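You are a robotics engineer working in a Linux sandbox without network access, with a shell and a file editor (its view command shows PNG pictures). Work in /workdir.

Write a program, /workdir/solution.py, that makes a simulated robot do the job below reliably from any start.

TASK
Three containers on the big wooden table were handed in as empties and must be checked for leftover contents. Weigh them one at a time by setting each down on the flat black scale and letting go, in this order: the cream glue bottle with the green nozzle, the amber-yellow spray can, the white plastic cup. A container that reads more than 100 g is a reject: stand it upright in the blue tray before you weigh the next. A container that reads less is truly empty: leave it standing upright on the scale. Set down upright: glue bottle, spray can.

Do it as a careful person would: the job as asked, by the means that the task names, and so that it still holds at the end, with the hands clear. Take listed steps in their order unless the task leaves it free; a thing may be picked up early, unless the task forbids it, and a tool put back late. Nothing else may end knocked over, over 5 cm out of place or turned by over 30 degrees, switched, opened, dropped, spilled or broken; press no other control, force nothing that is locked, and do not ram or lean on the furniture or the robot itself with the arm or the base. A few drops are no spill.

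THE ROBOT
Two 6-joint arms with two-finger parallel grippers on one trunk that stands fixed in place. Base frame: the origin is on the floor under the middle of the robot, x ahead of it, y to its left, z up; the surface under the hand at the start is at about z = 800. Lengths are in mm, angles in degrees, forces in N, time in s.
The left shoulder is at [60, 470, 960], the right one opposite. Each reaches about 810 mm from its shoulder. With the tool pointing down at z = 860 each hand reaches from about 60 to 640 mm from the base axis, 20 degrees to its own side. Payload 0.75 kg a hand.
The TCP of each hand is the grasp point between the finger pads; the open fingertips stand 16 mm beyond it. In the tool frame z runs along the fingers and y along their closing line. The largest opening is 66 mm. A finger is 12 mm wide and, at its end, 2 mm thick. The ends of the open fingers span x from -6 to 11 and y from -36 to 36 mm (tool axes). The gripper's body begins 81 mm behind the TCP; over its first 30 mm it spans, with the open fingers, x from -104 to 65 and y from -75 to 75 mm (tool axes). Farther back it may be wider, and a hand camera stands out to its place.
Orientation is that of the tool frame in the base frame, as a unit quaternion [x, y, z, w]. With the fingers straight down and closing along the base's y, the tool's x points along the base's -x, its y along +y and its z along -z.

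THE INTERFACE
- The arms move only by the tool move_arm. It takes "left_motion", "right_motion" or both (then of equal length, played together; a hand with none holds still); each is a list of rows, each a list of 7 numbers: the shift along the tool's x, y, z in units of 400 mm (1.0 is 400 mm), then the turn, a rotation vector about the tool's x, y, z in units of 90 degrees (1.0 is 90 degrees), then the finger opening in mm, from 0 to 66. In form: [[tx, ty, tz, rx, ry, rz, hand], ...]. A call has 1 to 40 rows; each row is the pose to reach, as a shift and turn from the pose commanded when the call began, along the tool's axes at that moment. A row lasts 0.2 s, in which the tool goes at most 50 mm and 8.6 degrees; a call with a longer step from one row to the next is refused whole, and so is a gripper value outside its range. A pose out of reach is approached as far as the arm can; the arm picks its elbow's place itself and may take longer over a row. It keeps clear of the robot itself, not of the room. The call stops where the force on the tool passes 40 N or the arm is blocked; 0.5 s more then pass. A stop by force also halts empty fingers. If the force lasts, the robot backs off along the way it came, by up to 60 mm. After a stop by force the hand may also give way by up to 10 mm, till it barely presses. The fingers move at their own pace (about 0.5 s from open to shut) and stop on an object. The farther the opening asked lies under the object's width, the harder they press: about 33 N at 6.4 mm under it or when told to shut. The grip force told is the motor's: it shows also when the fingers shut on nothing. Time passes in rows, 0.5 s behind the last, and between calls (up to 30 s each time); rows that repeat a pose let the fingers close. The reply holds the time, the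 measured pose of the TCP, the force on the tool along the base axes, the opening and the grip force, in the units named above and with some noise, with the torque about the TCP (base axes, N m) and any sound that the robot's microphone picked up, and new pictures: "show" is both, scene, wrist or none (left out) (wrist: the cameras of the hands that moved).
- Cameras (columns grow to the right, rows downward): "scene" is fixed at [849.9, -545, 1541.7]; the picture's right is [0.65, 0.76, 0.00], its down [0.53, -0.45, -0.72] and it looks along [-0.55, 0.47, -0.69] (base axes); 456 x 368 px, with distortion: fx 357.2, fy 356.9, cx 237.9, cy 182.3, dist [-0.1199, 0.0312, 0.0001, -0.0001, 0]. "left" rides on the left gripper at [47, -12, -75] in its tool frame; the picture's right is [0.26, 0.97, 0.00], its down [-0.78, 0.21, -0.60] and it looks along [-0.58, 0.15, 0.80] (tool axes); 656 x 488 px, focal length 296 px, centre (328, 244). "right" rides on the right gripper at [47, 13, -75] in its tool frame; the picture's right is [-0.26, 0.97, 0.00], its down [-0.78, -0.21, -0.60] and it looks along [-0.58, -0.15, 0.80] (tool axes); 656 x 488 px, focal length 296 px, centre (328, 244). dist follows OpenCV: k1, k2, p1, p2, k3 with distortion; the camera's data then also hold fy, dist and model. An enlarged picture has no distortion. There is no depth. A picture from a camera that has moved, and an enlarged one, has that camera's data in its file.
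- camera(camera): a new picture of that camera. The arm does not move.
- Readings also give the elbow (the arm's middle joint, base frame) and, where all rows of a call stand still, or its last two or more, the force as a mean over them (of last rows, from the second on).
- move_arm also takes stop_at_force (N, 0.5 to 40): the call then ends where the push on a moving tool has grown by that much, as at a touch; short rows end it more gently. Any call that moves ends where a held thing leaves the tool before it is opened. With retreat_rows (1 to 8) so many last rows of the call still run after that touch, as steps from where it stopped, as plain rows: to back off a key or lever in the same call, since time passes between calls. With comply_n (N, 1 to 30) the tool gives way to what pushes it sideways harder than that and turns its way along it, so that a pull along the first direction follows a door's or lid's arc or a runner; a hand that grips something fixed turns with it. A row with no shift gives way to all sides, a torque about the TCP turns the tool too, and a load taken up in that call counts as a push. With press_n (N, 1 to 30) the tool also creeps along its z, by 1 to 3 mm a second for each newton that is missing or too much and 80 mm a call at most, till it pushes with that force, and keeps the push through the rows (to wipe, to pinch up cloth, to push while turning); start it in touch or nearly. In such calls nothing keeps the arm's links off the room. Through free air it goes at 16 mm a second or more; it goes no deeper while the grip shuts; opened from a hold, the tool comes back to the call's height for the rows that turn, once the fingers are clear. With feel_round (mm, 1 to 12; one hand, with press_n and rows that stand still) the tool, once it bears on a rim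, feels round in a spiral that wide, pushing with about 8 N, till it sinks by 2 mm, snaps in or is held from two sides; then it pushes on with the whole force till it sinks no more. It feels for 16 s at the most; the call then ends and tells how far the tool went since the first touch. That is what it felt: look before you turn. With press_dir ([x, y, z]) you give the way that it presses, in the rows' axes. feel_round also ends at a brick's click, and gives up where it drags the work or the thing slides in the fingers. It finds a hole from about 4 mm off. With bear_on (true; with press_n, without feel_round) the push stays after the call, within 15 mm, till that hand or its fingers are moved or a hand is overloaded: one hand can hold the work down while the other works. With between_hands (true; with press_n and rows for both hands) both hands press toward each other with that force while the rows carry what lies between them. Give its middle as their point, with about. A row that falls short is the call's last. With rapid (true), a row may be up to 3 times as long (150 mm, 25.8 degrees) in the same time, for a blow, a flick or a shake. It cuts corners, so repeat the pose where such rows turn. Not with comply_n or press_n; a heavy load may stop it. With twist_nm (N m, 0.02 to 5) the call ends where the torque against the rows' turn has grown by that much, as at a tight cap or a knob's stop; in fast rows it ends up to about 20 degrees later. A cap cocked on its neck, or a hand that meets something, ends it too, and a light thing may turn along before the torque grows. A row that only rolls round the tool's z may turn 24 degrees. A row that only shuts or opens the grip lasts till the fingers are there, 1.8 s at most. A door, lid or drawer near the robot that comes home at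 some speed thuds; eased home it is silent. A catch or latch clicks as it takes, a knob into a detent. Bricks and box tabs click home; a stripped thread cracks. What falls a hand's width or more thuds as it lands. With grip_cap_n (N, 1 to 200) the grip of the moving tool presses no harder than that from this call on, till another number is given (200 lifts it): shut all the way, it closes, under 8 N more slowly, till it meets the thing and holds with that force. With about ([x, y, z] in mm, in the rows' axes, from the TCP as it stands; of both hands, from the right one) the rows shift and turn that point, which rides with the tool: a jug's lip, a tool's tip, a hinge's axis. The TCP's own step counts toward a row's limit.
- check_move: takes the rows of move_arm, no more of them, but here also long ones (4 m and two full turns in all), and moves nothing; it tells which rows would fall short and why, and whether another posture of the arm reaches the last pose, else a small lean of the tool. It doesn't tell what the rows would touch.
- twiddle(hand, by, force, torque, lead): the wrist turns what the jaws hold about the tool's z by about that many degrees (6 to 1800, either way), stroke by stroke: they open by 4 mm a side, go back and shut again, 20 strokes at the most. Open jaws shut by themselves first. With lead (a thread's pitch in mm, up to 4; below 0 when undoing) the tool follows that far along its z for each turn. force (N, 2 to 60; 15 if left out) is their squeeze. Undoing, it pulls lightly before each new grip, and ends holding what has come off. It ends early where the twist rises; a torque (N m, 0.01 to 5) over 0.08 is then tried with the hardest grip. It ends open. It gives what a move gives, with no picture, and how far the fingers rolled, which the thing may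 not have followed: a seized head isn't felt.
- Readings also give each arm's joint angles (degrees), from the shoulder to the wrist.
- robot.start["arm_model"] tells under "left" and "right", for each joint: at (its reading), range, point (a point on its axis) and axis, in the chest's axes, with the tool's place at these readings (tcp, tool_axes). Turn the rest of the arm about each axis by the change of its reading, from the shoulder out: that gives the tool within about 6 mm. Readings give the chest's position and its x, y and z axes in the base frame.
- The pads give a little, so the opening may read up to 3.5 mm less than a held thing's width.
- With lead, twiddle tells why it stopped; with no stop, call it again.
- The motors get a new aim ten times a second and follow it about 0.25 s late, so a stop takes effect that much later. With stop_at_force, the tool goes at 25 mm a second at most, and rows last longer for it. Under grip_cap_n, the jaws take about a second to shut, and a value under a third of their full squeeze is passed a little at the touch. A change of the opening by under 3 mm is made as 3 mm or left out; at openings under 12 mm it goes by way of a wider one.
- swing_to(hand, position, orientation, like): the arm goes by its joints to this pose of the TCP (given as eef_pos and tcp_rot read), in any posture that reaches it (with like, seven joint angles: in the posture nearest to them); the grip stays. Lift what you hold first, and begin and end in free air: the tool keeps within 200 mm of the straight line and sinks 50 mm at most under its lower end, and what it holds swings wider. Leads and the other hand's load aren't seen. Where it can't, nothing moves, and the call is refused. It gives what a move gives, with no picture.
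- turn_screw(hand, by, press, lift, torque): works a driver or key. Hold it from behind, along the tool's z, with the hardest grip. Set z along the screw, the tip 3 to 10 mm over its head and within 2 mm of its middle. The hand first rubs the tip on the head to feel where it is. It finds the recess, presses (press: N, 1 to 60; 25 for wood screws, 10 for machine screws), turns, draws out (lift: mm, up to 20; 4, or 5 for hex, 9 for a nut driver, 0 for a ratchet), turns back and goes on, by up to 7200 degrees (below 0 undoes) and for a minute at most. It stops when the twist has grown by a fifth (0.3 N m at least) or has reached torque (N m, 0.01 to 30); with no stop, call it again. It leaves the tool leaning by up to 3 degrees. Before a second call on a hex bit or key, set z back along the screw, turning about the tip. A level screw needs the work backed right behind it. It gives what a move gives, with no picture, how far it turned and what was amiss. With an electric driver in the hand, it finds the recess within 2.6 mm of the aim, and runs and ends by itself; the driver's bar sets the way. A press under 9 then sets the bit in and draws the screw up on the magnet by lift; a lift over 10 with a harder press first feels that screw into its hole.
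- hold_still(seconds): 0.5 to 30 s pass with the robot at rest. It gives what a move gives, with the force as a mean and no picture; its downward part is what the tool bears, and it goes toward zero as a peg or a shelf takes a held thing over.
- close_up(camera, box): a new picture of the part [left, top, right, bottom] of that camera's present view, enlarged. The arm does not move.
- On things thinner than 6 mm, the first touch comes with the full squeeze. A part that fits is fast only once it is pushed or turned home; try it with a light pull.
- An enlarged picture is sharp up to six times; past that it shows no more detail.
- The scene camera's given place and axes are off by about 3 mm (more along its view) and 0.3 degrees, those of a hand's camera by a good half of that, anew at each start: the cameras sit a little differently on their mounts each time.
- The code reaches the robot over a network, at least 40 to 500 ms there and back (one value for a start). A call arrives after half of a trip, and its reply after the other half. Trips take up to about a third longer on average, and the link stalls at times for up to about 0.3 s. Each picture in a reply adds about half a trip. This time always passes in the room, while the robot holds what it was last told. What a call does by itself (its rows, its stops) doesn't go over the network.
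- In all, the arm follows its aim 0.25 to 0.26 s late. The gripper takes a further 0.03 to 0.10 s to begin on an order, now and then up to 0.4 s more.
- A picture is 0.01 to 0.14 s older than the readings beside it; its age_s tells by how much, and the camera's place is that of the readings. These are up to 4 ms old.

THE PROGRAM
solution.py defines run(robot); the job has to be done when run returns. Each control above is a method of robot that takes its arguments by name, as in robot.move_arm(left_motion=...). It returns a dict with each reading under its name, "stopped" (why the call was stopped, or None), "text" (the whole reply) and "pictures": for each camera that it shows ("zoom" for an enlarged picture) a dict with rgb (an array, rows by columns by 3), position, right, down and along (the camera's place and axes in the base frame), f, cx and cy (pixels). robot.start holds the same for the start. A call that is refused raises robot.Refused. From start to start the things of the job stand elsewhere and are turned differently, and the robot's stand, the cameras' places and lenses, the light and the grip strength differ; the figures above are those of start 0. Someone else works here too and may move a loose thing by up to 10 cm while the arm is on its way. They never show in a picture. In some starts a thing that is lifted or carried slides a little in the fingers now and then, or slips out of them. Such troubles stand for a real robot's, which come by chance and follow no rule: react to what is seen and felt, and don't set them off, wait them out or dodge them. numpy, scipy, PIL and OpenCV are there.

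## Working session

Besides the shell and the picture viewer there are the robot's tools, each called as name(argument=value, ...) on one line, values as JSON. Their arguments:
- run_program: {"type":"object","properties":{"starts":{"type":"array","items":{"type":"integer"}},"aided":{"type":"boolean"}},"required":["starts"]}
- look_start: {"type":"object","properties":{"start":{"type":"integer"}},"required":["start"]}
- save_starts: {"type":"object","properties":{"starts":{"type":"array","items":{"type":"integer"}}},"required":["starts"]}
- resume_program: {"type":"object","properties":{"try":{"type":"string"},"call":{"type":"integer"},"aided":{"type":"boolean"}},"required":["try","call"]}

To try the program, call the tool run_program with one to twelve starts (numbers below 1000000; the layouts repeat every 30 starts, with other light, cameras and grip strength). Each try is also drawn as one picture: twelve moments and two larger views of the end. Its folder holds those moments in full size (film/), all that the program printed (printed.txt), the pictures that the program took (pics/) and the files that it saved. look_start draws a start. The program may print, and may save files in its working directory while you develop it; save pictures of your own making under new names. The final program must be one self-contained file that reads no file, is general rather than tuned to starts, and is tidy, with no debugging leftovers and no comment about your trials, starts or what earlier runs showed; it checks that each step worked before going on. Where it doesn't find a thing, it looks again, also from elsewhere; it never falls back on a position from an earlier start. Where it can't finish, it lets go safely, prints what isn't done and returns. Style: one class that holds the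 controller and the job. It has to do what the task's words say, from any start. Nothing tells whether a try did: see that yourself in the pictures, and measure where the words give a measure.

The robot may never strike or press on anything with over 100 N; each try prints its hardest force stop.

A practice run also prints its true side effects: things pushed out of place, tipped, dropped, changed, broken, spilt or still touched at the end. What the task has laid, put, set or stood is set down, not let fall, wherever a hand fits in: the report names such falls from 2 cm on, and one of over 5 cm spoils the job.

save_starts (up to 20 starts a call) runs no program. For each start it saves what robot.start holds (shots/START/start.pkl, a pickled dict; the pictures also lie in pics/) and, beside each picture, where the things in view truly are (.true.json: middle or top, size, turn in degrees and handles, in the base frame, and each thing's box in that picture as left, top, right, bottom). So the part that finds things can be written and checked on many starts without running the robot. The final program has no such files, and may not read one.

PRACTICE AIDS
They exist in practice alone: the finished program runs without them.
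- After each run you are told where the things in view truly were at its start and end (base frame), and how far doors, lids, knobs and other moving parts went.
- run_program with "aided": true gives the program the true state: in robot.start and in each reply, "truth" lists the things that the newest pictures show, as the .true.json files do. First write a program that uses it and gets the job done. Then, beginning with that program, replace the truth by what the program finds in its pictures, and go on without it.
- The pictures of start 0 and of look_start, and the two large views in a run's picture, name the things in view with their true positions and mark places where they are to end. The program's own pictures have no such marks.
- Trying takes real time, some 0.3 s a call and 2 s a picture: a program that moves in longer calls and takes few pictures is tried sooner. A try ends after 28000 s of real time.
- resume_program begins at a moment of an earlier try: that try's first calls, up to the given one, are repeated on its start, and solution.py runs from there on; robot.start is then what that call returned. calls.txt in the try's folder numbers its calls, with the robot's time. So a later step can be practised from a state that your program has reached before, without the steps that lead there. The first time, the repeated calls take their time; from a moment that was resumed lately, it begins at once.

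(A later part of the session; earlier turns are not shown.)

View /workdir/runs/037_start143/film.png

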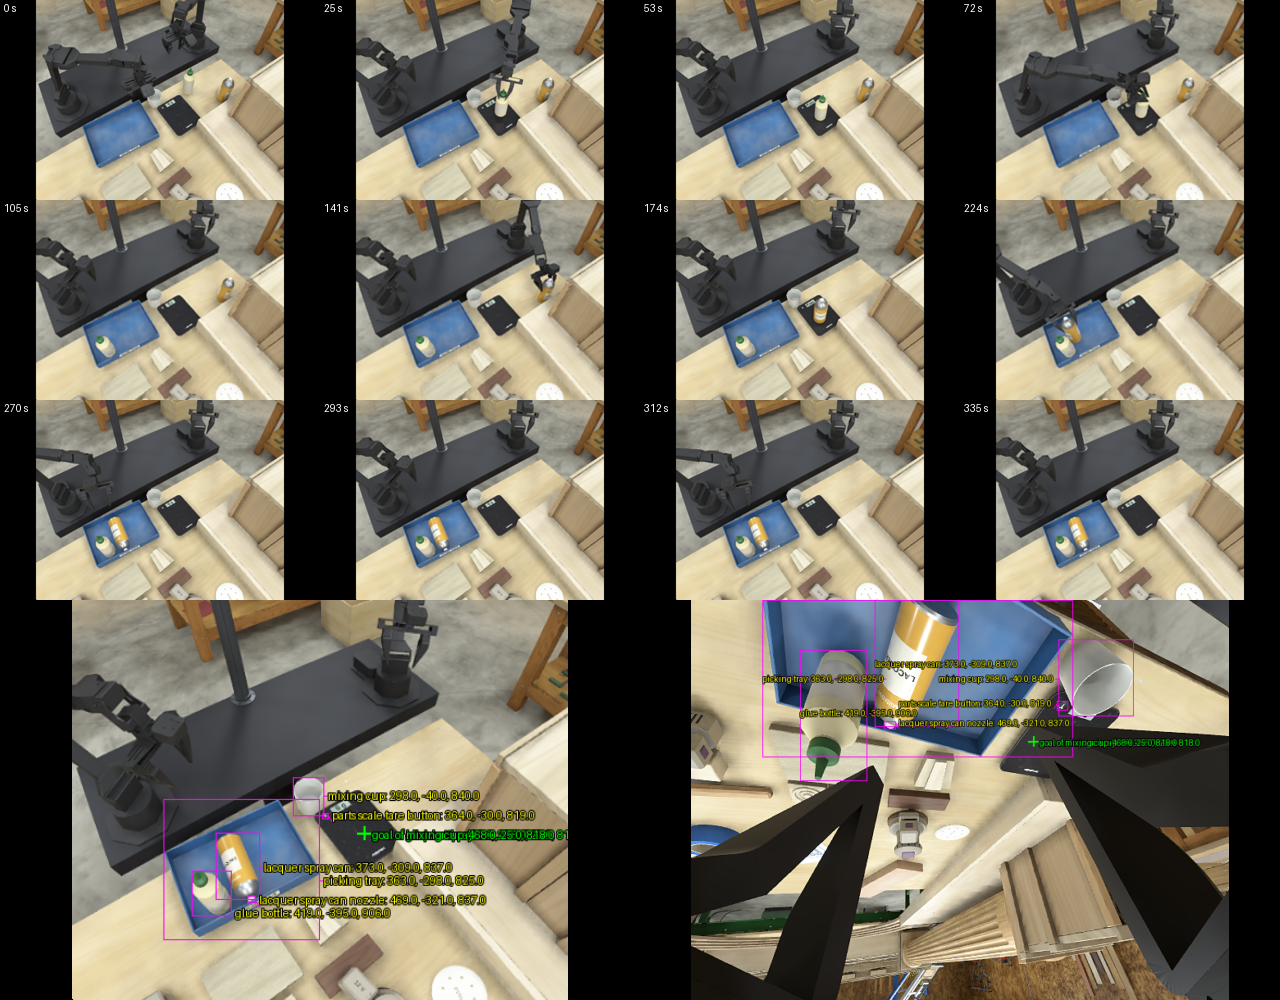

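```bash
cd /workdir && wc -l dev/p*.py && cat dev/p1.py
```

```text
   306 dev/p0.py
   269 dev/p0_old.py
   295 dev/p0_v2.py
   570 dev/p1.py
   375 dev/p1_old.py
   461 dev/p1_v2.py
   129 dev/p2.py
   100 dev/p2_v2.py
  2505 total

    # ------------------------------------------------------------------ looking

    def take(self, camera):
        return self.tag(self.robot.camera(camera=camera)["pictures"][camera], camera)

    def tag(self, pic, camera):
        """Names a picture's camera; a hand's picture gets the corrected place and its fingers masked."""
        pic = dict(pic, camera=camera)
        if camera == "scene":
            return pic
        tcp, axes = self.pose(camera)
        width = self.width(camera)
        if width > OPEN - 0.5 and pic["rgb"].shape == self.backdrop[camera].shape + (3,):
            self.find_fingers(pic, tcp, axes)
        pic["position"] = pic["position"] + axes @ self.mount[camera]
        mask = np.zeros(pic["rgb"].shape[:2], np.uint8)
        for sign in (1, -1):
            corners = (FINGER_HULL + [0, (width - OPEN) / 2, 0]) * [1, sign, 1]
            pixels = np.column_stack(self.project(pic, tcp + corners @ axes.T))
            cv2.fillConvexPoly(mask, cv2.convexHull(pixels.round().astype(np.int32)), 1)
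        pic["fingers"] = mask > 0
        skew = axes @ self.skew[camera] @ axes.T
        pic["position"] = tcp + skew @ (pic["position"] - tcp)
        for key in ("right", "down", "along"):
            pic[key] = skew @ pic[key]
        return pic

    def find_fingers(self, pic, tcp, axes):
        """Corrects the hand camera's place on its mount by where the open fingertips show."""
        hand = pic["camera"]
        light = cv2.GaussianBlur(pic["rgb"][..., 1].astype(np.float32), (0, 0), 0.7) / self.wood[hand][1]
        self.backdrop[hand] = np.maximum(self.backdrop[hand], light)
        dark = (1 - np.clip(self.backdrop[hand], 0.25, 1.0)).astype(np.float32)
        run = np.linspace(0, 1, 8)[:, None]
        local = np.vstack([(a + run * np.subtract(b, a)) * [1, s, 1] for a, b, _ in FINGER_EDGES for s in (1, -1)])
        out = np.vstack([np.tile(unit(np.multiply(o, [1, s, 1])), (8, 1)) for _, _, o in FINGER_EDGES for s in (1, -1)])

        def score(shifts, reach):
            points = tcp + (local - shifts[:, None]) @ axes.T
            outline = points, out @ axes.T, np.ones(len(local)), np.full(len(local), 3.0)
            return self.contrast(pic, dark, outline, reach)[0] - 0.01 * np.square(shifts).sum(axis=1)

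        self.mount[hand] = self.climb(score, np.zeros(3), np.full(3, 1.5), 3.0, 0.9)

    def zoom(self, pic, point, half):
        """An enlarged picture of what lies within half mm of a point; None if that is out of view."""
        u, v = self.project(pic, point)
        height, width = pic["rgb"].shape[:2]
        if not (0 < u < width and 0 < v < height):
            return None
        size = max(half * pic["f"] / ((point - pic["position"]) @ pic["along"]), height / 12)
        box = np.clip([u - size, v - size, u + size, v + size], 0, [width, height] * 2)
        reply = self.robot.close_up(camera=pic["camera"], box=[int(b) for b in box])
        return self.tag(reply["pictures"]["zoom"], pic["camera"])

    def floor_under(self, point):
        """Height of what a thing stands on at this place."""
        for box, bed in BEDS.items():
            if box in self.at and self.inset(box, point) > 0:
                return TABLE + bed["at"][2]
        return TABLE

    def on_box(self, box, local):
        """Points given in a box's own axes, in the base frame."""
        return self.at[box][:3] + local @ turned(self.at[box][3] * UP).T

    def inset(self, name, points):
        """How far points lie inside a box's footprint."""
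        pose, (length, width, _) = self.at[name], BOXES[name]["size"]
        local = (points[..., :2] - pose[:2]) @ [1, 1j] * np.exp(-1j * pose[3])
        return np.minimum(length / 2 - np.abs(local.real), width / 2 - np.abs(local.imag))

    def search(self, pic, name):
        """Looks for a thing round its last place, or all over the table if it has none. True if found."""
        centre, span = np.array([*np.mean(ZONE, axis=1), TABLE]), np.ptp(ZONE, axis=1) / 2
        if name in self.at:
            centre, span = self.at[name][:3], (120, 120)
        by_hand = pic["camera"] != "scene"
        pose, quality = self.fit(pic, name, centre, span, rise=18 * (by_hand and name in ROUND))
        self.trace("search", pic["camera"], name, round(quality, 2), pose[:4])
        if quality < FOUND[name]:
            return False
        height = TABLE if name in BOXES else self.floor_under(pose)
        if not by_hand and abs(height - pose[2]) > 5:
            pose = self.fit(pic, name, np.array([*pose[:2], height]), (35, 35))[0]
        self.at[name] = np.array([*pose[:2], height, pose[3]])
        return True

    def survey(self, names):
        """Brings the places of these things up to date from the scene camera; returns those it missed."""
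        pic = self.take("scene")
        return [name for name in names if not self.search(pic, name)]

    def forget(self, name):
        """A thing that a hand missed must be found anew; as glare may be to blame, less is asked of its next sight."""
        del self.at[name]
        self.demand[name] = max(0.85 * self.demand[name], 0.6 * SEEN[name])

    def locate(self, names):
        """Finds things, with the hands' cameras where the scene camera fails and their place is unknown."""
        missing = [name for name in self.survey(names) if name not in self.at]
        for place, turn, tilt in LOOKOUTS:
            for hand, sign in (("left", 1), ("right", -1)):
                if missing:
                    self.travel(hand, np.multiply(place, [1, sign, 1]), self.frame(np.radians(turn * sign), tilt))
                    pic = self.take(hand)
                    missing = [name for name in self.survey(missing) if not self.search(pic, name)]
        return missing

    # ------------------------------------------------------------------ moving

    def pose(self, hand):
        return np.array(self.now[hand + "_eef_pos"]), Rotation.from_quat(self.now[hand + "_tcp_rot"]).as_matrix()

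    def width(self, hand):
        return self.now[hand + "_gripper_width"]

    @staticmethod
    def frame(heading, tilt):
        """Tool axes with the fingers closing level and tilted up from straight down along heading."""
        return Rotation.from_euler("yz", [np.pi - np.radians(tilt), heading]).as_matrix()

    @staticmethod
    def heading(hand, points):
        return np.arctan2(points[..., 1] - SHOULDER[hand][1], points[..., 0] - SHOULDER[hand][0])

    def move(self, hand, path, pace=40.0, hold=0, **options):
        """Goes through (position, axes) poses as they are read, pace mm a row; returns why it stopped."""
        poses = [self.pose(hand)]
        for position, axes in path:
            start, begun = poses[-1]
            turn = Rotation.from_matrix(begun.T @ axes).as_rotvec()
            count = int(np.ceil(max(np.linalg.norm(position - start) / pace, np.linalg.norm(turn) / 0.12, 1)))
            poses += [(start + (position - start) * k / count, begun @ turned(turn * k / count))
                      for k in range(1, count + 1)]
        poses += poses[-1:] * hold
        for first in range(0, len(poses) - 1, 40):
            start, begun = poses[first]
            turns = [Rotation.from_matrix(begun.T @ axes).as_rotvec() for _, axes in poses[first + 1:first + 41]]
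            rows = [[*(self.aim[hand].T @ (position - start) / 400), *(turn / (np.pi / 2)), self.opening[hand]]
                    for (position, _), turn in zip(poses[first + 1:], turns)]
            self.now = self.robot.move_arm(**{hand + "_motion": np.array(rows).tolist()}, **options)
            self.aim[hand] = self.aim[hand] @ turned(turns[-1])
            ended = self.now["stopped"] or "out of reach" in self.now["text"]
            if ended or Rotation.from_matrix(self.aim[hand].T @ self.pose(hand)[1]).magnitude() > 0.07:
                self.aim[hand] = self.pose(hand)[1]
            if ended:
                break
        return self.now["stopped"]

    def follow(self, hand, path, pace, within):
        """Goes along a path, makes up for what the soft joints fall short by, and checks the arrival."""
        for _ in range(5):
            stopped = self.move(hand, path, pace)
            if stopped:
                raise RuntimeError(stopped)
            misses = [np.linalg.norm(self.pose(hand)[0] - position) for position, _ in path]
            if misses[-1] < within:
                return
            path = path[np.argmin(misses):] if misses[-1] > 50 else path[-1:]
        if misses[-1] > 2 * within + 4:
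            raise RuntimeError(f"the {hand} hand fell short by {misses[-1]:.0f} mm")

    def grip(self, hand, opening):
        """Opens or shuts the fingers and waits until they have come to rest."""
        self.opening[hand] = opening
        for _ in range(5):
            width = self.width(hand)
            self.move(hand, [self.pose(hand)], hold=2)
            if abs(width - self.width(hand)) < 0.5:
                break

    def travel(self, hand, position, axes):
        """Takes an empty hand to a pose by way of a height above everything."""
        start, begun = self.pose(hand)
        path = [(np.array([*start[:2], max(start[2], HIGH + 15)]), begun)]
        goal = np.array([*position[:2], max(position[2], HIGH + 15)])
        swing = np.array([self.heading(hand, start), self.heading(hand, goal)])
        radius = np.linalg.norm(np.array([start, goal])[:, :2] - SHOULDER[hand][:2], axis=1)
        turn = Rotation.from_matrix(begun.T @ axes).as_rotvec()
        count = 1 + int(abs(swing[1] - swing[0]) / 0.35)
        for share in np.arange(1, count + 1) / count:
            angle, far = swing @ [1 - share, share], radius @ [1 - share, share]
            height = path[0][0][2] * (1 - share) + goal[2] * share
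            path.append((np.array([*(SHOULDER[hand][:2] + far * np.array([np.cos(angle), np.sin(angle)])), height]),
                         begun @ turned(turn * share)))
        self.follow(hand, path + [(position, axes)], 45.0, 30.0)

    def park(self, hand):
        """Takes an empty hand up and out of the way."""
        place = np.multiply(PARK, [1, 1 if hand == "left" else -1, 1])
        for _ in range(3):
            try:
                if np.linalg.norm(self.pose(hand)[0] - place) > 40:
                    self.travel(hand, place, self.frame(self.heading(hand, place), 25))
                return
            except RuntimeError as trouble:
                print(f"{hand} hand: {trouble}")
        raise RuntimeError(f"the {hand} hand can't be taken out of the way")

    # ------------------------------------------------------------------ room

    def clearance(self, points, but=()):
        """Distance of points from the nearest known thing."""
        best = np.full(points.shape[:-1], 200.0)
        for name, pose in self.at.items():
            if name in but:
                continue
            if name in BOXES:
                inset = self.inset(name, points)
                solids = [(np.abs(inset - 3) - 3 if name == "tray" else -inset, BOXES[name]["size"][2])]
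            else:
                far = np.linalg.norm(points[..., :2] - pose[:2], axis=-1)
                solids = [(far - radius, height) for radius, height in GRASP[name]["bulk"]]
            for aside, height in solids:
                above = points[..., 2] - pose[2] - height
                best = np.minimum(best, np.where((aside > 0) & (above > 0), np.hypot(aside, above),
                                                 np.maximum(aside, above)))
        return best

    def hand_room(self, tcps, headings, tilt, but=()):
        """Clearance of a hand at each of these places and headings."""
        local = HAND @ self.frame(0.0, tilt).T
        flat = local[:, :2] @ [1, 1j] * np.exp(1j * np.asarray(headings))[..., None]
        points = tcps[..., None, :] + np.stack([flat.real, flat.imag, np.broadcast_to(local[:, 2], flat.shape)], -1)
        return self.clearance(points, but).min(axis=-1)

    @staticmethod
    def posture(hold, feet):
        """The wrist's distance from the shoulder, and its bend in degrees, with the held thing's foot here."""
        shoulder, tilt = SHOULDER[hold["hand"]], np.radians(hold["tilt"])
        far = np.linalg.norm(feet[..., :2] - shoulder[:2], axis=-1) - WRIST * np.sin(tilt)
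        high = feet[..., 2] + GRASP[hold["name"]]["height"] + WRIST * np.cos(tilt) - shoulder[2]
        stretch = np.hypot(far, high)
        fold = np.arccos(np.clip((FOREARM ** 2 + stretch ** 2 - UPPER_ARM ** 2) / (2 * FOREARM * stretch), -1, 1))
        return stretch, 90 + np.degrees(np.arctan2(high, far) - fold - tilt)

    def bearing(self, hold, feet):
        """The way the hand points over these places: from its shoulder, but swerving from a straight wrist."""
        bend = self.posture(hold, feet * [1, 1, 0] + TABLE * UP)[1]
        least = np.radians(2 * np.clip(EASY_BEND - 3 - bend, 0, 10))
        way = np.sign(hold["swerve"] or SHOULDER[hold["hand"]][1])
        return self.heading(hold["hand"], feet) + way * np.maximum(abs(hold["swerve"]), least)

    @staticmethod
    def grasp_point(hold, foot, axes):
        """The TCP's place for holding, with these tool axes, a thing whose foot is here."""
        grasp = GRASP[hold["name"]]
        aside = unit(axes[:, 1] * [1, 1, 0])
        return (foot + grasp["height"] * UP + grasp["beyond"] * np.cross(aside, UP)
                + hold["wall"] * grasp["aside"] * aside)

    def choose_hold(self, name, goal):
        """The hand and tilt that keep the arm and wrist off straight, and the swerve and side with most room."""
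        foot, (least, best, most) = self.at[name][:3], GRASP[name]["tilts"]
        places = np.array([foot, goal])

        def strain(hold):
            stretch = np.maximum(self.posture(hold, places + LIFT * UP)[0].max() - EASY_STRETCH, 0)
            straight = np.maximum(EASY_BEND - self.posture(hold, places)[1], 0)
            return stretch ** 2 / 40 + straight ** 2 @ [0.3, 0.08] + 0.2 * abs(hold["tilt"] - best)

        def merit(hold):
            heading = self.heading(hold["hand"], foot) + hold["swerve"]
            axes = self.frame(heading, hold["tilt"])
            way = self.grasp_point(hold, foot, axes) - np.arange(0, 131, 26.0)[:, None] * axes[:, 2]
            room = self.hand_room(way, heading, hold["tilt"], (name, "scale")).min()
            return min(room, 30) - 20 * abs(hold["swerve"]) + 0.01 * room

        arm = min((dict(name=name, hand=hand, tilt=tilt) for hand in SHOULDER for tilt in range(least, most + 1)),
                  key=strain)
        return max((dict(arm, swerve=swerve, wall=wall)
                    for swerve in np.radians([0, 10, -10, 20, -20, 35, -35]) for wall in (1, -1)), key=merit)

    def room_at(self, hold, feet):
< truncated lines 287-316 >
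...):
        """A low way for the held thing's foot that keeps it and the hand clear, or None."""
        low, high = np.minimum(start[:2], goal[:2]) - 135, np.maximum(start[:2], goal[:2]) + [15, 135]
        x, y = np.meshgrid(np.arange(max(low[0], ZONE[0][0] + 20), high[0], 10.0),
                           np.arange(low[1], high[1], 10.0), indexing="ij")
        feet = self.cruise(np.column_stack([x.ravel(), y.ravel()]))
        room = self.room_at(hold, feet)
        far = np.linalg.norm(feet[:, :2] - SHOULDER[hold["hand"]][:2], axis=1)
        cost = 1 + np.square(np.maximum(45 - room, 0) / 10) + np.maximum(280 - far, 0)
        index = np.arange(len(feet)).reshape(x.shape)
        edges = []
        for i, j in ((1, 0), (0, 1), (1, 1), (1, -1), (2, 1), (1, 2), (2, -1), (1, -2)):
            a = index[:x.shape[0] - i, max(-j, 0):x.shape[1] - max(j, 0)].ravel()
            b = a + i * x.shape[1] + j
            edges.append((np.hypot(i, j) * (cost[a] + cost[b]), a, b))
        length, a, b = map(np.concatenate, zip(*edges))
        first, last = (np.linalg.norm(feet[:, :2] - p[:2], axis=1).argmin() for p in (start, goal))
        before = dijkstra(coo_matrix((length, (a, b)), (len(feet),) * 2).tocsr(), False, first, True)[1]
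        cells = [last]
        while cells[-1] != first:
            cells.append(before[cells[-1]])
        if room[cells].min() < min(12, room[first], room[last]):
            return None
        way = self.cruise(np.vstack([start, feet[cells[-2:0:-1]], goal]))
        way[1:-1] = (way[:-2] + way[1:-1] + way[2:]) / 3
        return self.ease(hold["hand"], way)

    @staticmethod
    def ease(hand, way):
        """The way in steps of a row each; they are short far out, where the shoulder barely bears the load."""
        far = np.linalg.norm(way[1:, :2] - SHOULDER[hand][:2], axis=1)
        pace = np.interp(far, (EASY_RANGE - 30, EASY_RANGE + 20), (16, 5))
        rows = np.append(0, np.cumsum(np.linalg.norm(np.diff(way, axis=0), axis=1) / pace))
        return np.column_stack([np.interp(np.linspace(0, rows[-1], int(rows[-1]) + 2), rows, c) for c in way.T])

    # ------------------------------------------------------------------ handling

    def sight(self, hand, name, expected, span, rise, strict=1.0):
        """A thing's mark and upright in the tool's true axes, from the hand's camera; None if it isn't there."""
        pose, quality = self.fit(self.take(hand), name, expected, (span, span), rise=rise,
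                                 lean=0.0 if name == "bottle" else 0.04)
        tcp, axes = self.pose(hand)
        self.q = round(quality, 2)
        strayed = np.any(np.abs(pose[:3] - expected) > np.add([span, span, rise], 14))
        if strayed or quality < strict * self.demand[name]:
            return None
        true = axes @ self.skew[hand]
        return dict(tcp=tcp, axes=axes, mark=true.T @ (pose[:3] + ROUND[name]["mark"] * UP - tcp),
                    up=None if name == "bottle" else true.T @ unit(np.array([*pose[4:6], 1.0])))

    def reckon(self, hand, name, sights, guess):
        """From several sights of a standing thing: the hand's true skew, and the foot's place as read."""
        last = sights[-1]
        rows = [np.hstack([np.zeros((3, 3)), np.eye(3)]) / 0.06]
        values = [Rotation.from_matrix(self.skew[hand].T @ guess).as_rotvec() / 0.06]
        for sight in sights:
            true = sight["axes"] @ self.skew[hand]
            doubt = np.linalg.norm(sight["tcp"] - last["tcp"]) * 0.006 + np.linalg.norm(sight["mark"]) * 0.002
            weight = np.diag(1 / (np.array([1.2, 0.5, 2.0]) + doubt * np.array([2, 1, 3]))) @ true.T
            rows.append(weight @ np.hstack([np.eye(3), true @ np.cross(np.eye(3), sight["mark"])]))
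            values.append(weight @ (sight["tcp"] + true @ sight["mark"]))
            if sight["up"] is not None:
                weight = np.diag([1 / 0.06, 1 / 0.015, 1 / 0.06]) @ true.T
                rows.append(weight @ np.hstack([np.zeros((3, 3)), true @ np.cross(np.eye(3), sight["up"])]))
                values.append(weight @ (true @ sight["up"] - UP))
        answer = np.linalg.lstsq(np.vstack(rows), np.concatenate(values), rcond=None)[0]
        self.skew[hand] = self.skew[hand] @ turned(answer[3:])
        return last["tcp"] + last["axes"] @ self.skew[hand] @ last["mark"] - ROUND[name]["mark"] * UP

    def grasp_pose(self, hold, foot):
        """The TCP's place and its axes, as read, to grip a thing; the fingers roll until they close level."""
        hand = hold["hand"]
        axes = self.frame(self.heading(hand, foot) + hold["swerve"], hold["tilt"])
        true = axes @ self.skew[hand]
        slant = true[2, 1] + hold["wall"] * np.radians(GRASP[hold["name"]]["slope"])
        axes = axes @ turned(np.clip(slant / true[2, 0], -0.15, 0.15) * UP)
        return self.grasp_point(hold, foot, axes @ self.skew[hand]), axes

    def halt(self, hand, tcp, axes, back, dip=0.0):
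        """The pose this far back along the fingers, less dip times that in height; the wrist keeps off the shoulder."""
        ahead = unit((tcp - SHOULDER[hand]) * [1, 1, 0])
        position = tcp - back * (axes @ self.skew[hand][:, 2] + dip * UP)
        short = 55 - (position - WRIST * axes[:, 2] - SHOULDER[hand]) @ ahead
        return position + np.clip(short, 0, 0.4 * back) * ahead, axes

    def close_in(self, hold):
        """Brings the open fingers up to a thing under the hand's camera; returns its foot as read."""
        hand, name = hold["hand"], hold["name"]
        grasp = GRASP[name]
        self.skew[hand] = guess = turned(0.6 * Rotation.from_matrix(self.skew[hand]).as_rotvec())
        foot = self.at[name][:3] - self.offset(hand, self.at[name])
        self.opening[hand] = OPEN
        self.travel(hand, *self.halt(hand, *self.grasp_pose(hold, foot), grasp["halts"][0]))
        sights, halts, nudges = [], list(grasp["halts"][1:]), 0
        while True:
            sights.append(self.sight(hand, name, foot, *((14, 14) if sights else (42, 36))))
            if sights[-1] is not None:
                foot = self.reckon(hand, name, sights, guess)
            if sights[-1] is None or Rotation.from_matrix(self.skew[hand]).magnitude() > 0.2:
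                self.skew[hand] = guess
                self.forget(name)
                raise RuntimeError("it is not seen where it was")
            tcp, axes = self.grasp_pose(hold, foot)
            across = self.pose(hand)[1] @ self.skew[hand][:, 1]
            miss = (tcp - self.pose(hand)[0]) @ across
            self.trace("sight", hand, name, axes.T @ (tcp - self.pose(hand)[0]), round(miss, 1), foot, self.q)
            if halts:
                back = halts.pop(0)
                self.follow(hand, [self.halt(hand, tcp, axes, back, 0 if halts else grasp["dip"])], 20.0,
                            20.0 if halts else 8.0)
            elif abs(miss) > grasp["play"] and nudges < 6:
                nudges += 1
                self.move(hand, [(self.pose(hand)[0] + miss * across, self.pose(hand)[1])])
            else:
                return foot

    def pick(self, hold):
        """Grips a thing and records how it sits in the fingers. Where it fills them, they try from a new side."""
        hand, name = hold["hand"], hold["name"]
        least, most = GRASP[name]["width"]
        for twist in np.radians([0, 15, 23, 8]) * np.sign(hold["swerve"] or SHOULDER[hand][1]):
            trial = dict(hold, swerve=hold["swerve"] + twist)
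            foot = self.close_in(trial)
            self.follow(hand, [(self.grasp_pose(trial, foot)[0], self.pose(hand)[1])], 8.0, 4.0)
            self.trace("in", hold["tilt"], round(np.degrees(trial["swerve"])), self.grasp_pose(trial, foot)[0] - self.pose(hand)[0])
            self.grip(hand, 0.0)
            self.trace("grip")
            if self.width(hand) <= SNUG:
                break
            self.let_go(hand, name)
        if not least <= self.width(hand) <= most:
            raise RuntimeError("the grip missed")
        shift = turned(-self.heading(hand, foot) * UP) @ (self.at[name][:3] - foot)
        if np.linalg.norm(shift[:2]) > 28:
            shift[:2] = self.shift[hand][:2]
        self.shift[hand] = shift
        self.at[name][:3] = foot + self.offset(hand, foot)
        tcp, axes = self.pose(hand)
        self.hold = dict(hold, foot=axes.T @ (foot - tcp), axes=turned(-np.arctan2(axes[1, 2], axes[0, 2]) * UP) @ axes,
                         mark=(axes @ self.skew[hand]).T @ (foot + ROUND[name]["mark"] * UP - tcp))

    def offset(self, hand, point):
        """How far the TCP truly lies from where it is read, as last seen at a grasp."""
        return turned(self.heading(hand, point) * UP) @ self.shift[hand]

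    def carry_pose(self, foot):
        """The pose, as read, that puts the held thing's foot here."""
        foot = foot - self.offset(self.hold["hand"], foot)
        axes = turned(self.bearing(self.hold, foot) * UP) @ self.hold["axes"]
        return foot - axes @ self.hold["foot"], axes

    def held_foot(self):
        """Where the held thing's foot is now."""
        tcp, axes = self.pose(self.hold["hand"])
        foot = tcp + axes @ self.hold["foot"]
        return foot + self.offset(self.hold["hand"], foot)

    def lift(self, height):
        """Raises the held thing straight up until its foot is at this height."""
        hand = self.hold["hand"]
        axes = self.pose(hand)[1]
        for _ in range(4):
            short = height - self.held_foot()[2]
            if short < 4:
                break
            self.follow(hand, [(self.pose(hand)[0] + (short + 2) * UP, axes)], 12.0, np.inf)

    def slide(self):
        """How far the held thing has sunk in the fingers, as the hand's camera sees it."""
        hand, name, mark = self.hold["hand"], self.hold["name"], self.hold["mark"]
        tcp, axes = self.pose(hand)
        true = axes @ self.skew[hand]
        sight = self.sight(hand, name, tcp + true @ mark - (ROUND[name]["mark"] + 18) * UP, 5, 28, strict=0.75)
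        self.trace("slide", name, self.q, sight and true @ (sight["mark"] - mark))
        self.now = self.robot.hold_still(seconds=0.5)
        if self.width(hand) < GRASP[name]["width"][0]:
            raise RuntimeError("it slipped from the fingers")
        return 0.0 if sight is None else max((true @ (mark - sight["mark"]))[2], 0.0)

    def carry(self, box):
        """Takes the held thing, just high enough, to a free spot on the pan or in the tray; returns the spot."""
        hand, name = self.hold["hand"], self.hold["name"]
        self.survey([box] + [other for other in ORDER if other != name])
        for _ in range(3):
            goal, start, bed = self.spot(self.hold, box), self.held_foot(), self.at[box]
            way = self.route(self.hold, start, goal)
            if way is None:
                way = np.array([[*place[:2], TABLE + 235] for place in (start, goal)])
            self.lift(way[0, 2])
            self.trace("lifted", self.held_foot() - way[0])
            if self.slide() > GRASP[name]["slack"]:
                raise RuntimeError("it slid in the fingers")
            self.follow(hand, [self.carry_pose(foot) for foot in way[1:]], 25.0, 30.0)
            self.trace("carried", self.held_foot() - goal)
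            self.survey([box])
            if np.linalg.norm(self.at[box][:2] - bed[:2]) < 20:
                self.at[box] = bed
                break
        self.follow(hand, [self.carry_pose(goal + (12 + self.slide()) * UP)], 12.0, 4.0)
        return goal

    def touch_down(self):
        """Lets the held thing sink under a light push until it gets no farther."""
        hand, name = self.hold["hand"], self.hold["name"]
        for push in (4, 5, 5, 6, 6, 6, 6, 6):
            if self.width(hand) < GRASP[name]["hangs"]:
                break
            height = self.pose(hand)[0][2]
            self.move(hand, [self.pose(hand)], hold=9, press_n=push, press_dir=list(-self.aim[hand][2]))
            if push > 4 and height - self.pose(hand)[0][2] < 1.0:
                break

    def unsnag(self, hand, name, height):
        """If the open fingertips have pulled the thing along, they go back in and turn off its corners. True if so."""
        tcp, axes = self.pose(hand)
        true = axes @ self.skew[hand]
        ahead = unit(true[:, 2] * [1, 1, 0])
        tcp[2] = height
        sight = self.sight(hand, name, tcp + 20 * ahead - (GRASP[name]["height"] + 8) * UP, 25, 20, strict=0.9)
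        self.trace("note", "gap", self.q, sight and true @ sight["mark"], sight and true @ sight["mark"] @ ahead)
        if sight is None or np.linalg.norm(true[:2] @ sight["mark"]) > 12:
            return False
        self.move(hand, [(tcp + (true @ sight["mark"] @ ahead + 12) * ahead, axes)], 5.0)
        heading, tilt = np.arctan2(ahead[1], ahead[0]), np.degrees(np.arccos(-axes[2, 2]))
        twist = max(np.radians([15, -15]), key=lambda turn: self.hand_room(tcp, heading + turn, tilt, (name, "scale")))
        self.move(hand, [(self.pose(hand)[0], turned(twist * UP) @ axes)])
        return True

    def let_go(self, hand, name):
        """Opens the fingers and backs the hand off; out of the cup it rises first, and the wide can is watched."""
        grasp = GRASP[name]
        self.grip(hand, grasp["release"])
        height = self.pose(hand)[0][2]
        for _ in range(4):
            tcp, axes = self.pose(hand)
            first = UP if name == "cup" else -axes @ self.skew[hand][:, 2] - grasp["dip"] * UP
            self.move(hand, [(tcp + first * far, axes) for far in (5, 10, 20, 30, 40, 50, 65)], 25.0)
            if name != "can" or not self.unsnag(hand, name, height):
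                break
        self.move(hand, [self.halt(hand, tcp, axes, grasp["halts"][0])], 25.0)

    def set_down(self, goal):
        """Lowers the held thing until it stands, lets go, and looks whether it stands there."""
        hand, name = self.hold["hand"], self.hold["name"]
        self.touch_down()
        self.trace("down", self.held_foot() - goal)
        self.let_go(hand, name)
        self.at[name][:3] = goal
        if self.sight(hand, name, goal - self.offset(hand, goal), 22, 18, strict=0.8) is None:
            raise RuntimeError("it is not seen standing where it was put")
        self.hold = None
        self.trace("stands", self.q)

    def recover(self, hand, name):
        """After a mishap: stands what is still held back where it last stood, and frees the hand."""
        if self.hold:
            self.grip(hand, 0.0)
        if self.hold and self.width(hand) >= GRASP[name]["hangs"]:
            home, foot = self.at[name][:3], self.held_foot()
            way = self.route(self.hold, foot, home) if np.linalg.norm((foot - home)[:2]) > 15 else None
            if way is not None:
                self.move(hand, [self.carry_pose(place + 15 * UP) for place in way], 12.0)
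            self.touch_down()
        self.hold = None
        self.let_go(hand, name)
```

```bash
cd /workdir && cat dev/p2.py && cat dev/e4.py
```

```text
    # ------------------------------------------------------------------ weighing

    @staticmethod
    def lettering(digits):
        """The dark strokes of the display for this number, at three pixels a millimetre."""
        lefts = np.append(55.6 * np.arange(len(digits)), 55.6 * len(digits) + 27.8)
        width = lefts[-1] + 61.1
        size = 3 * min(0.22, 51.7 / width)
        image = np.zeros((60, 162), np.uint8)
        for left, sign in zip(lefts - width / 2, digits + "g"):
            line = (np.reshape(STROKES[sign], (-1, 2)) * [1, -1] + [left, 24]) * size + [80.5, 29.5]
            cv2.polylines(image, [np.int32(16 * line)], False, 255, round(11 * size), cv2.LINE_AA, 4)
        return cv2.GaussianBlur(image.astype(np.float32), (0, 0), 1.5)

    def decipher(self, pic, pose):
        """The number on the display that lies at this pose, and how well its lettering matches."""
        across, up = np.meshgrid(np.arange(88.5, -89, -1) / 3, np.arange(35.5, -36, -1) / 3)
        flat = (up + 1j * across) * np.exp(1j * pose[3])
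        points = pose[:3] + np.dstack([flat.real, flat.imag, np.ones(flat.shape)])
        grey = np.nan_to_num(self.sample(pic, pic["rgb"].astype(np.float32).mean(axis=2), points))
        grey = cv2.GaussianBlur(grey, (0, 0), 1.0) + 1
        ink = 1 - grey / cv2.morphologyEx(grey, cv2.MORPH_CLOSE, np.ones((17, 17)))

        def likeness(digits):
            return cv2.matchTemplate(ink, self.lettering(digits), cv2.TM_CCOEFF_NORMED).max()

        guesses = []
        for count in (1, 2, 3, 4):
            digits = "8" * count
            for k in 2 * list(range(count)):
                digits = max((digits[:k] + digit + digits[k + 1:] for digit in "0123456789"), key=likeness)
            guesses.append(digits)
        best = max(guesses, key=likeness)
        return int(best), likeness(best)

    def read_display(self, camera):
        """The grams that this camera sees on the display, or None if it is partly hidden or not legible."""
        display = self.on_box("scale", DISPLAY_AT)
        span = 35 if camera == "scene" else 70
        pic = self.take(camera)
        line = self.on_box("scale", DISPLAY_AT + np.linspace(-28, 28, 8)[:, None] * [0, 1, 0])
        rays = line + np.arange(0, 300, 5.0)[:, None, None] * unit(pic["position"] - line)
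        pic = self.zoom(pic, display, span + 35) if self.clearance(rays, BOXES).min() > 6 else None
        if pic is None:
            self.trace("read", camera, "hidden")
            return None
        grams, likeness = self.decipher(pic, self.fit(pic, "display", display, (span, span),
                                                      rise=8 * (camera != "scene"))[0])
        self.trace("read", camera, grams, round(float(likeness), 2))
        return grams if likeness > LEGIBLE else None

    def read_scale(self):
        """The steady reading; the hands' cameras step in where glare or a container hides it from afar."""
        for camera, tilt in (("scene", 0), ("left", 15), ("right", 25), ("left", 30), ("right", 5), ("left", 0)):
            if camera != "scene":
                display = self.on_box("scale", DISPLAY_AT)
                axes = self.frame(self.heading(camera, display), tilt)
                self.travel(camera, display - axes @ [-40, 0, 335], axes)
            first = self.read_display(camera)
            second = None if first is None else self.read_display(camera)
            if camera != "scene":
                self.park(camera)
            if second is not None and abs(first - second) <= 2:
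                return second
        raise RuntimeError("the display can't be read")

    # ------------------------------------------------------------------ the job

    def out_of_range(self, name, box):
        """Whether a container stands too far off for the arm that is nearest to this box."""
        shoulder = min(SHOULDER.values(), key=lambda place: np.linalg.norm(place - self.at[box][:3]))
        return np.linalg.norm(self.at[name][:2] - shoulder[:2]) > FULL_RANGE

    def bring(self, name, box):
        """Stands a container on the scale or in the tray; from afar it goes to the tray by way of the scale."""
        stage = box
        for _ in range(ATTEMPTS):
            missing = [thing for thing in self.locate([*BEDS, *ORDER]) if thing == name or thing in BEDS]
            if missing:
                raise RuntimeError(f"the {missing[0]} is not seen standing anywhere")
            stage = "scale" if stage == box and self.out_of_range(name, box) else box
            hold = self.choose_hold(name, self.on_box(stage, BEDS[stage]["at"]))
            hand = hold["hand"]
            self.trace("hand", hand, stage)
            self.park("left" if hand == "right" else "right")
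            try:
                self.pick(hold)
                self.set_down(self.carry(stage))
                if stage == box:
                    return
            except (RuntimeError, self.robot.Refused) as trouble:
                print(f"{name}: {trouble}")
                self.trace("trouble", trouble)
                self.recover(hand, name)
            finally:
                self.park(hand)
        raise RuntimeError(f"the {name} did not get to the {box}")

    def weigh(self, name, load):
        """Stands a container on the scale and returns the grams that it adds to the load there."""
        for _ in range(3):
            self.bring(name, "scale")
            grams = self.read_scale() - load
            if grams > 2:
                return grams
        raise RuntimeError(f"the scale doesn't show the weight of the {name}")

    def work(self):
        """Weighs and sorts the containers in their order, then checks that all still stand where they belong."""
        sorted_to, load = {}, 0
        try:
            for name in ORDER:
                grams = self.weigh(name, load)
                print(f"{name}: {grams} g")
                if grams > LIMIT:
                    self.bring(name, "tray")
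                else:
                    load += grams
                sorted_to[name] = "tray" if grams > LIMIT else "scale"
            self.survey([*BEDS, *ORDER])
            for name, box in list(sorted_to.items()):
                if self.inset(box, self.at[name]) < 25:
                    del sorted_to[name]
                    self.bring(name, box)
                    sorted_to[name] = box
            print("Done:", ", ".join(f"{name} -> {box}" for name, box in sorted_to.items()))
        except (RuntimeError, self.robot.Refused) as trouble:
            print(f"Not done: {', '.join(name for name in ORDER if name not in sorted_to)} ({trouble})")

    def trace(self,tag,*a):
        np.set_printoptions(precision=1,suppress=True,linewidth=200)
        if tag=='hand': self.hand=a[0]
        h=getattr(self,'hand','left'); n=self.now
        f=open('log.txt','a')
        if tag=='sight':
            print(f"{n['clock']:.0f} sight",*a,Rotation.from_matrix(self.skew[h]).as_rotvec(degrees=True),np.array(n[h+'_joint angles'])[4:].round(),file=f)
        elif tag in('read','slide','search','hand','stands','note'): print(f"{n['clock']:.0f}",tag,*a,file=f)
        else: print(f"{n['clock']:.0f}",tag,*a,np.array(n[h+'_eef_pos']),np.array(n[h+'_ft_force']),n[h+'_gripper_width'],n[h+'_finger_force'],np.array(n[h+'_joint angles'])[4:].round(),file=f)
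        f.close()
        if tag=='trouble': self.robot.camera(camera=h); self.robot.camera(camera='scene')

def run(robot):
    Job(robot).work()
```

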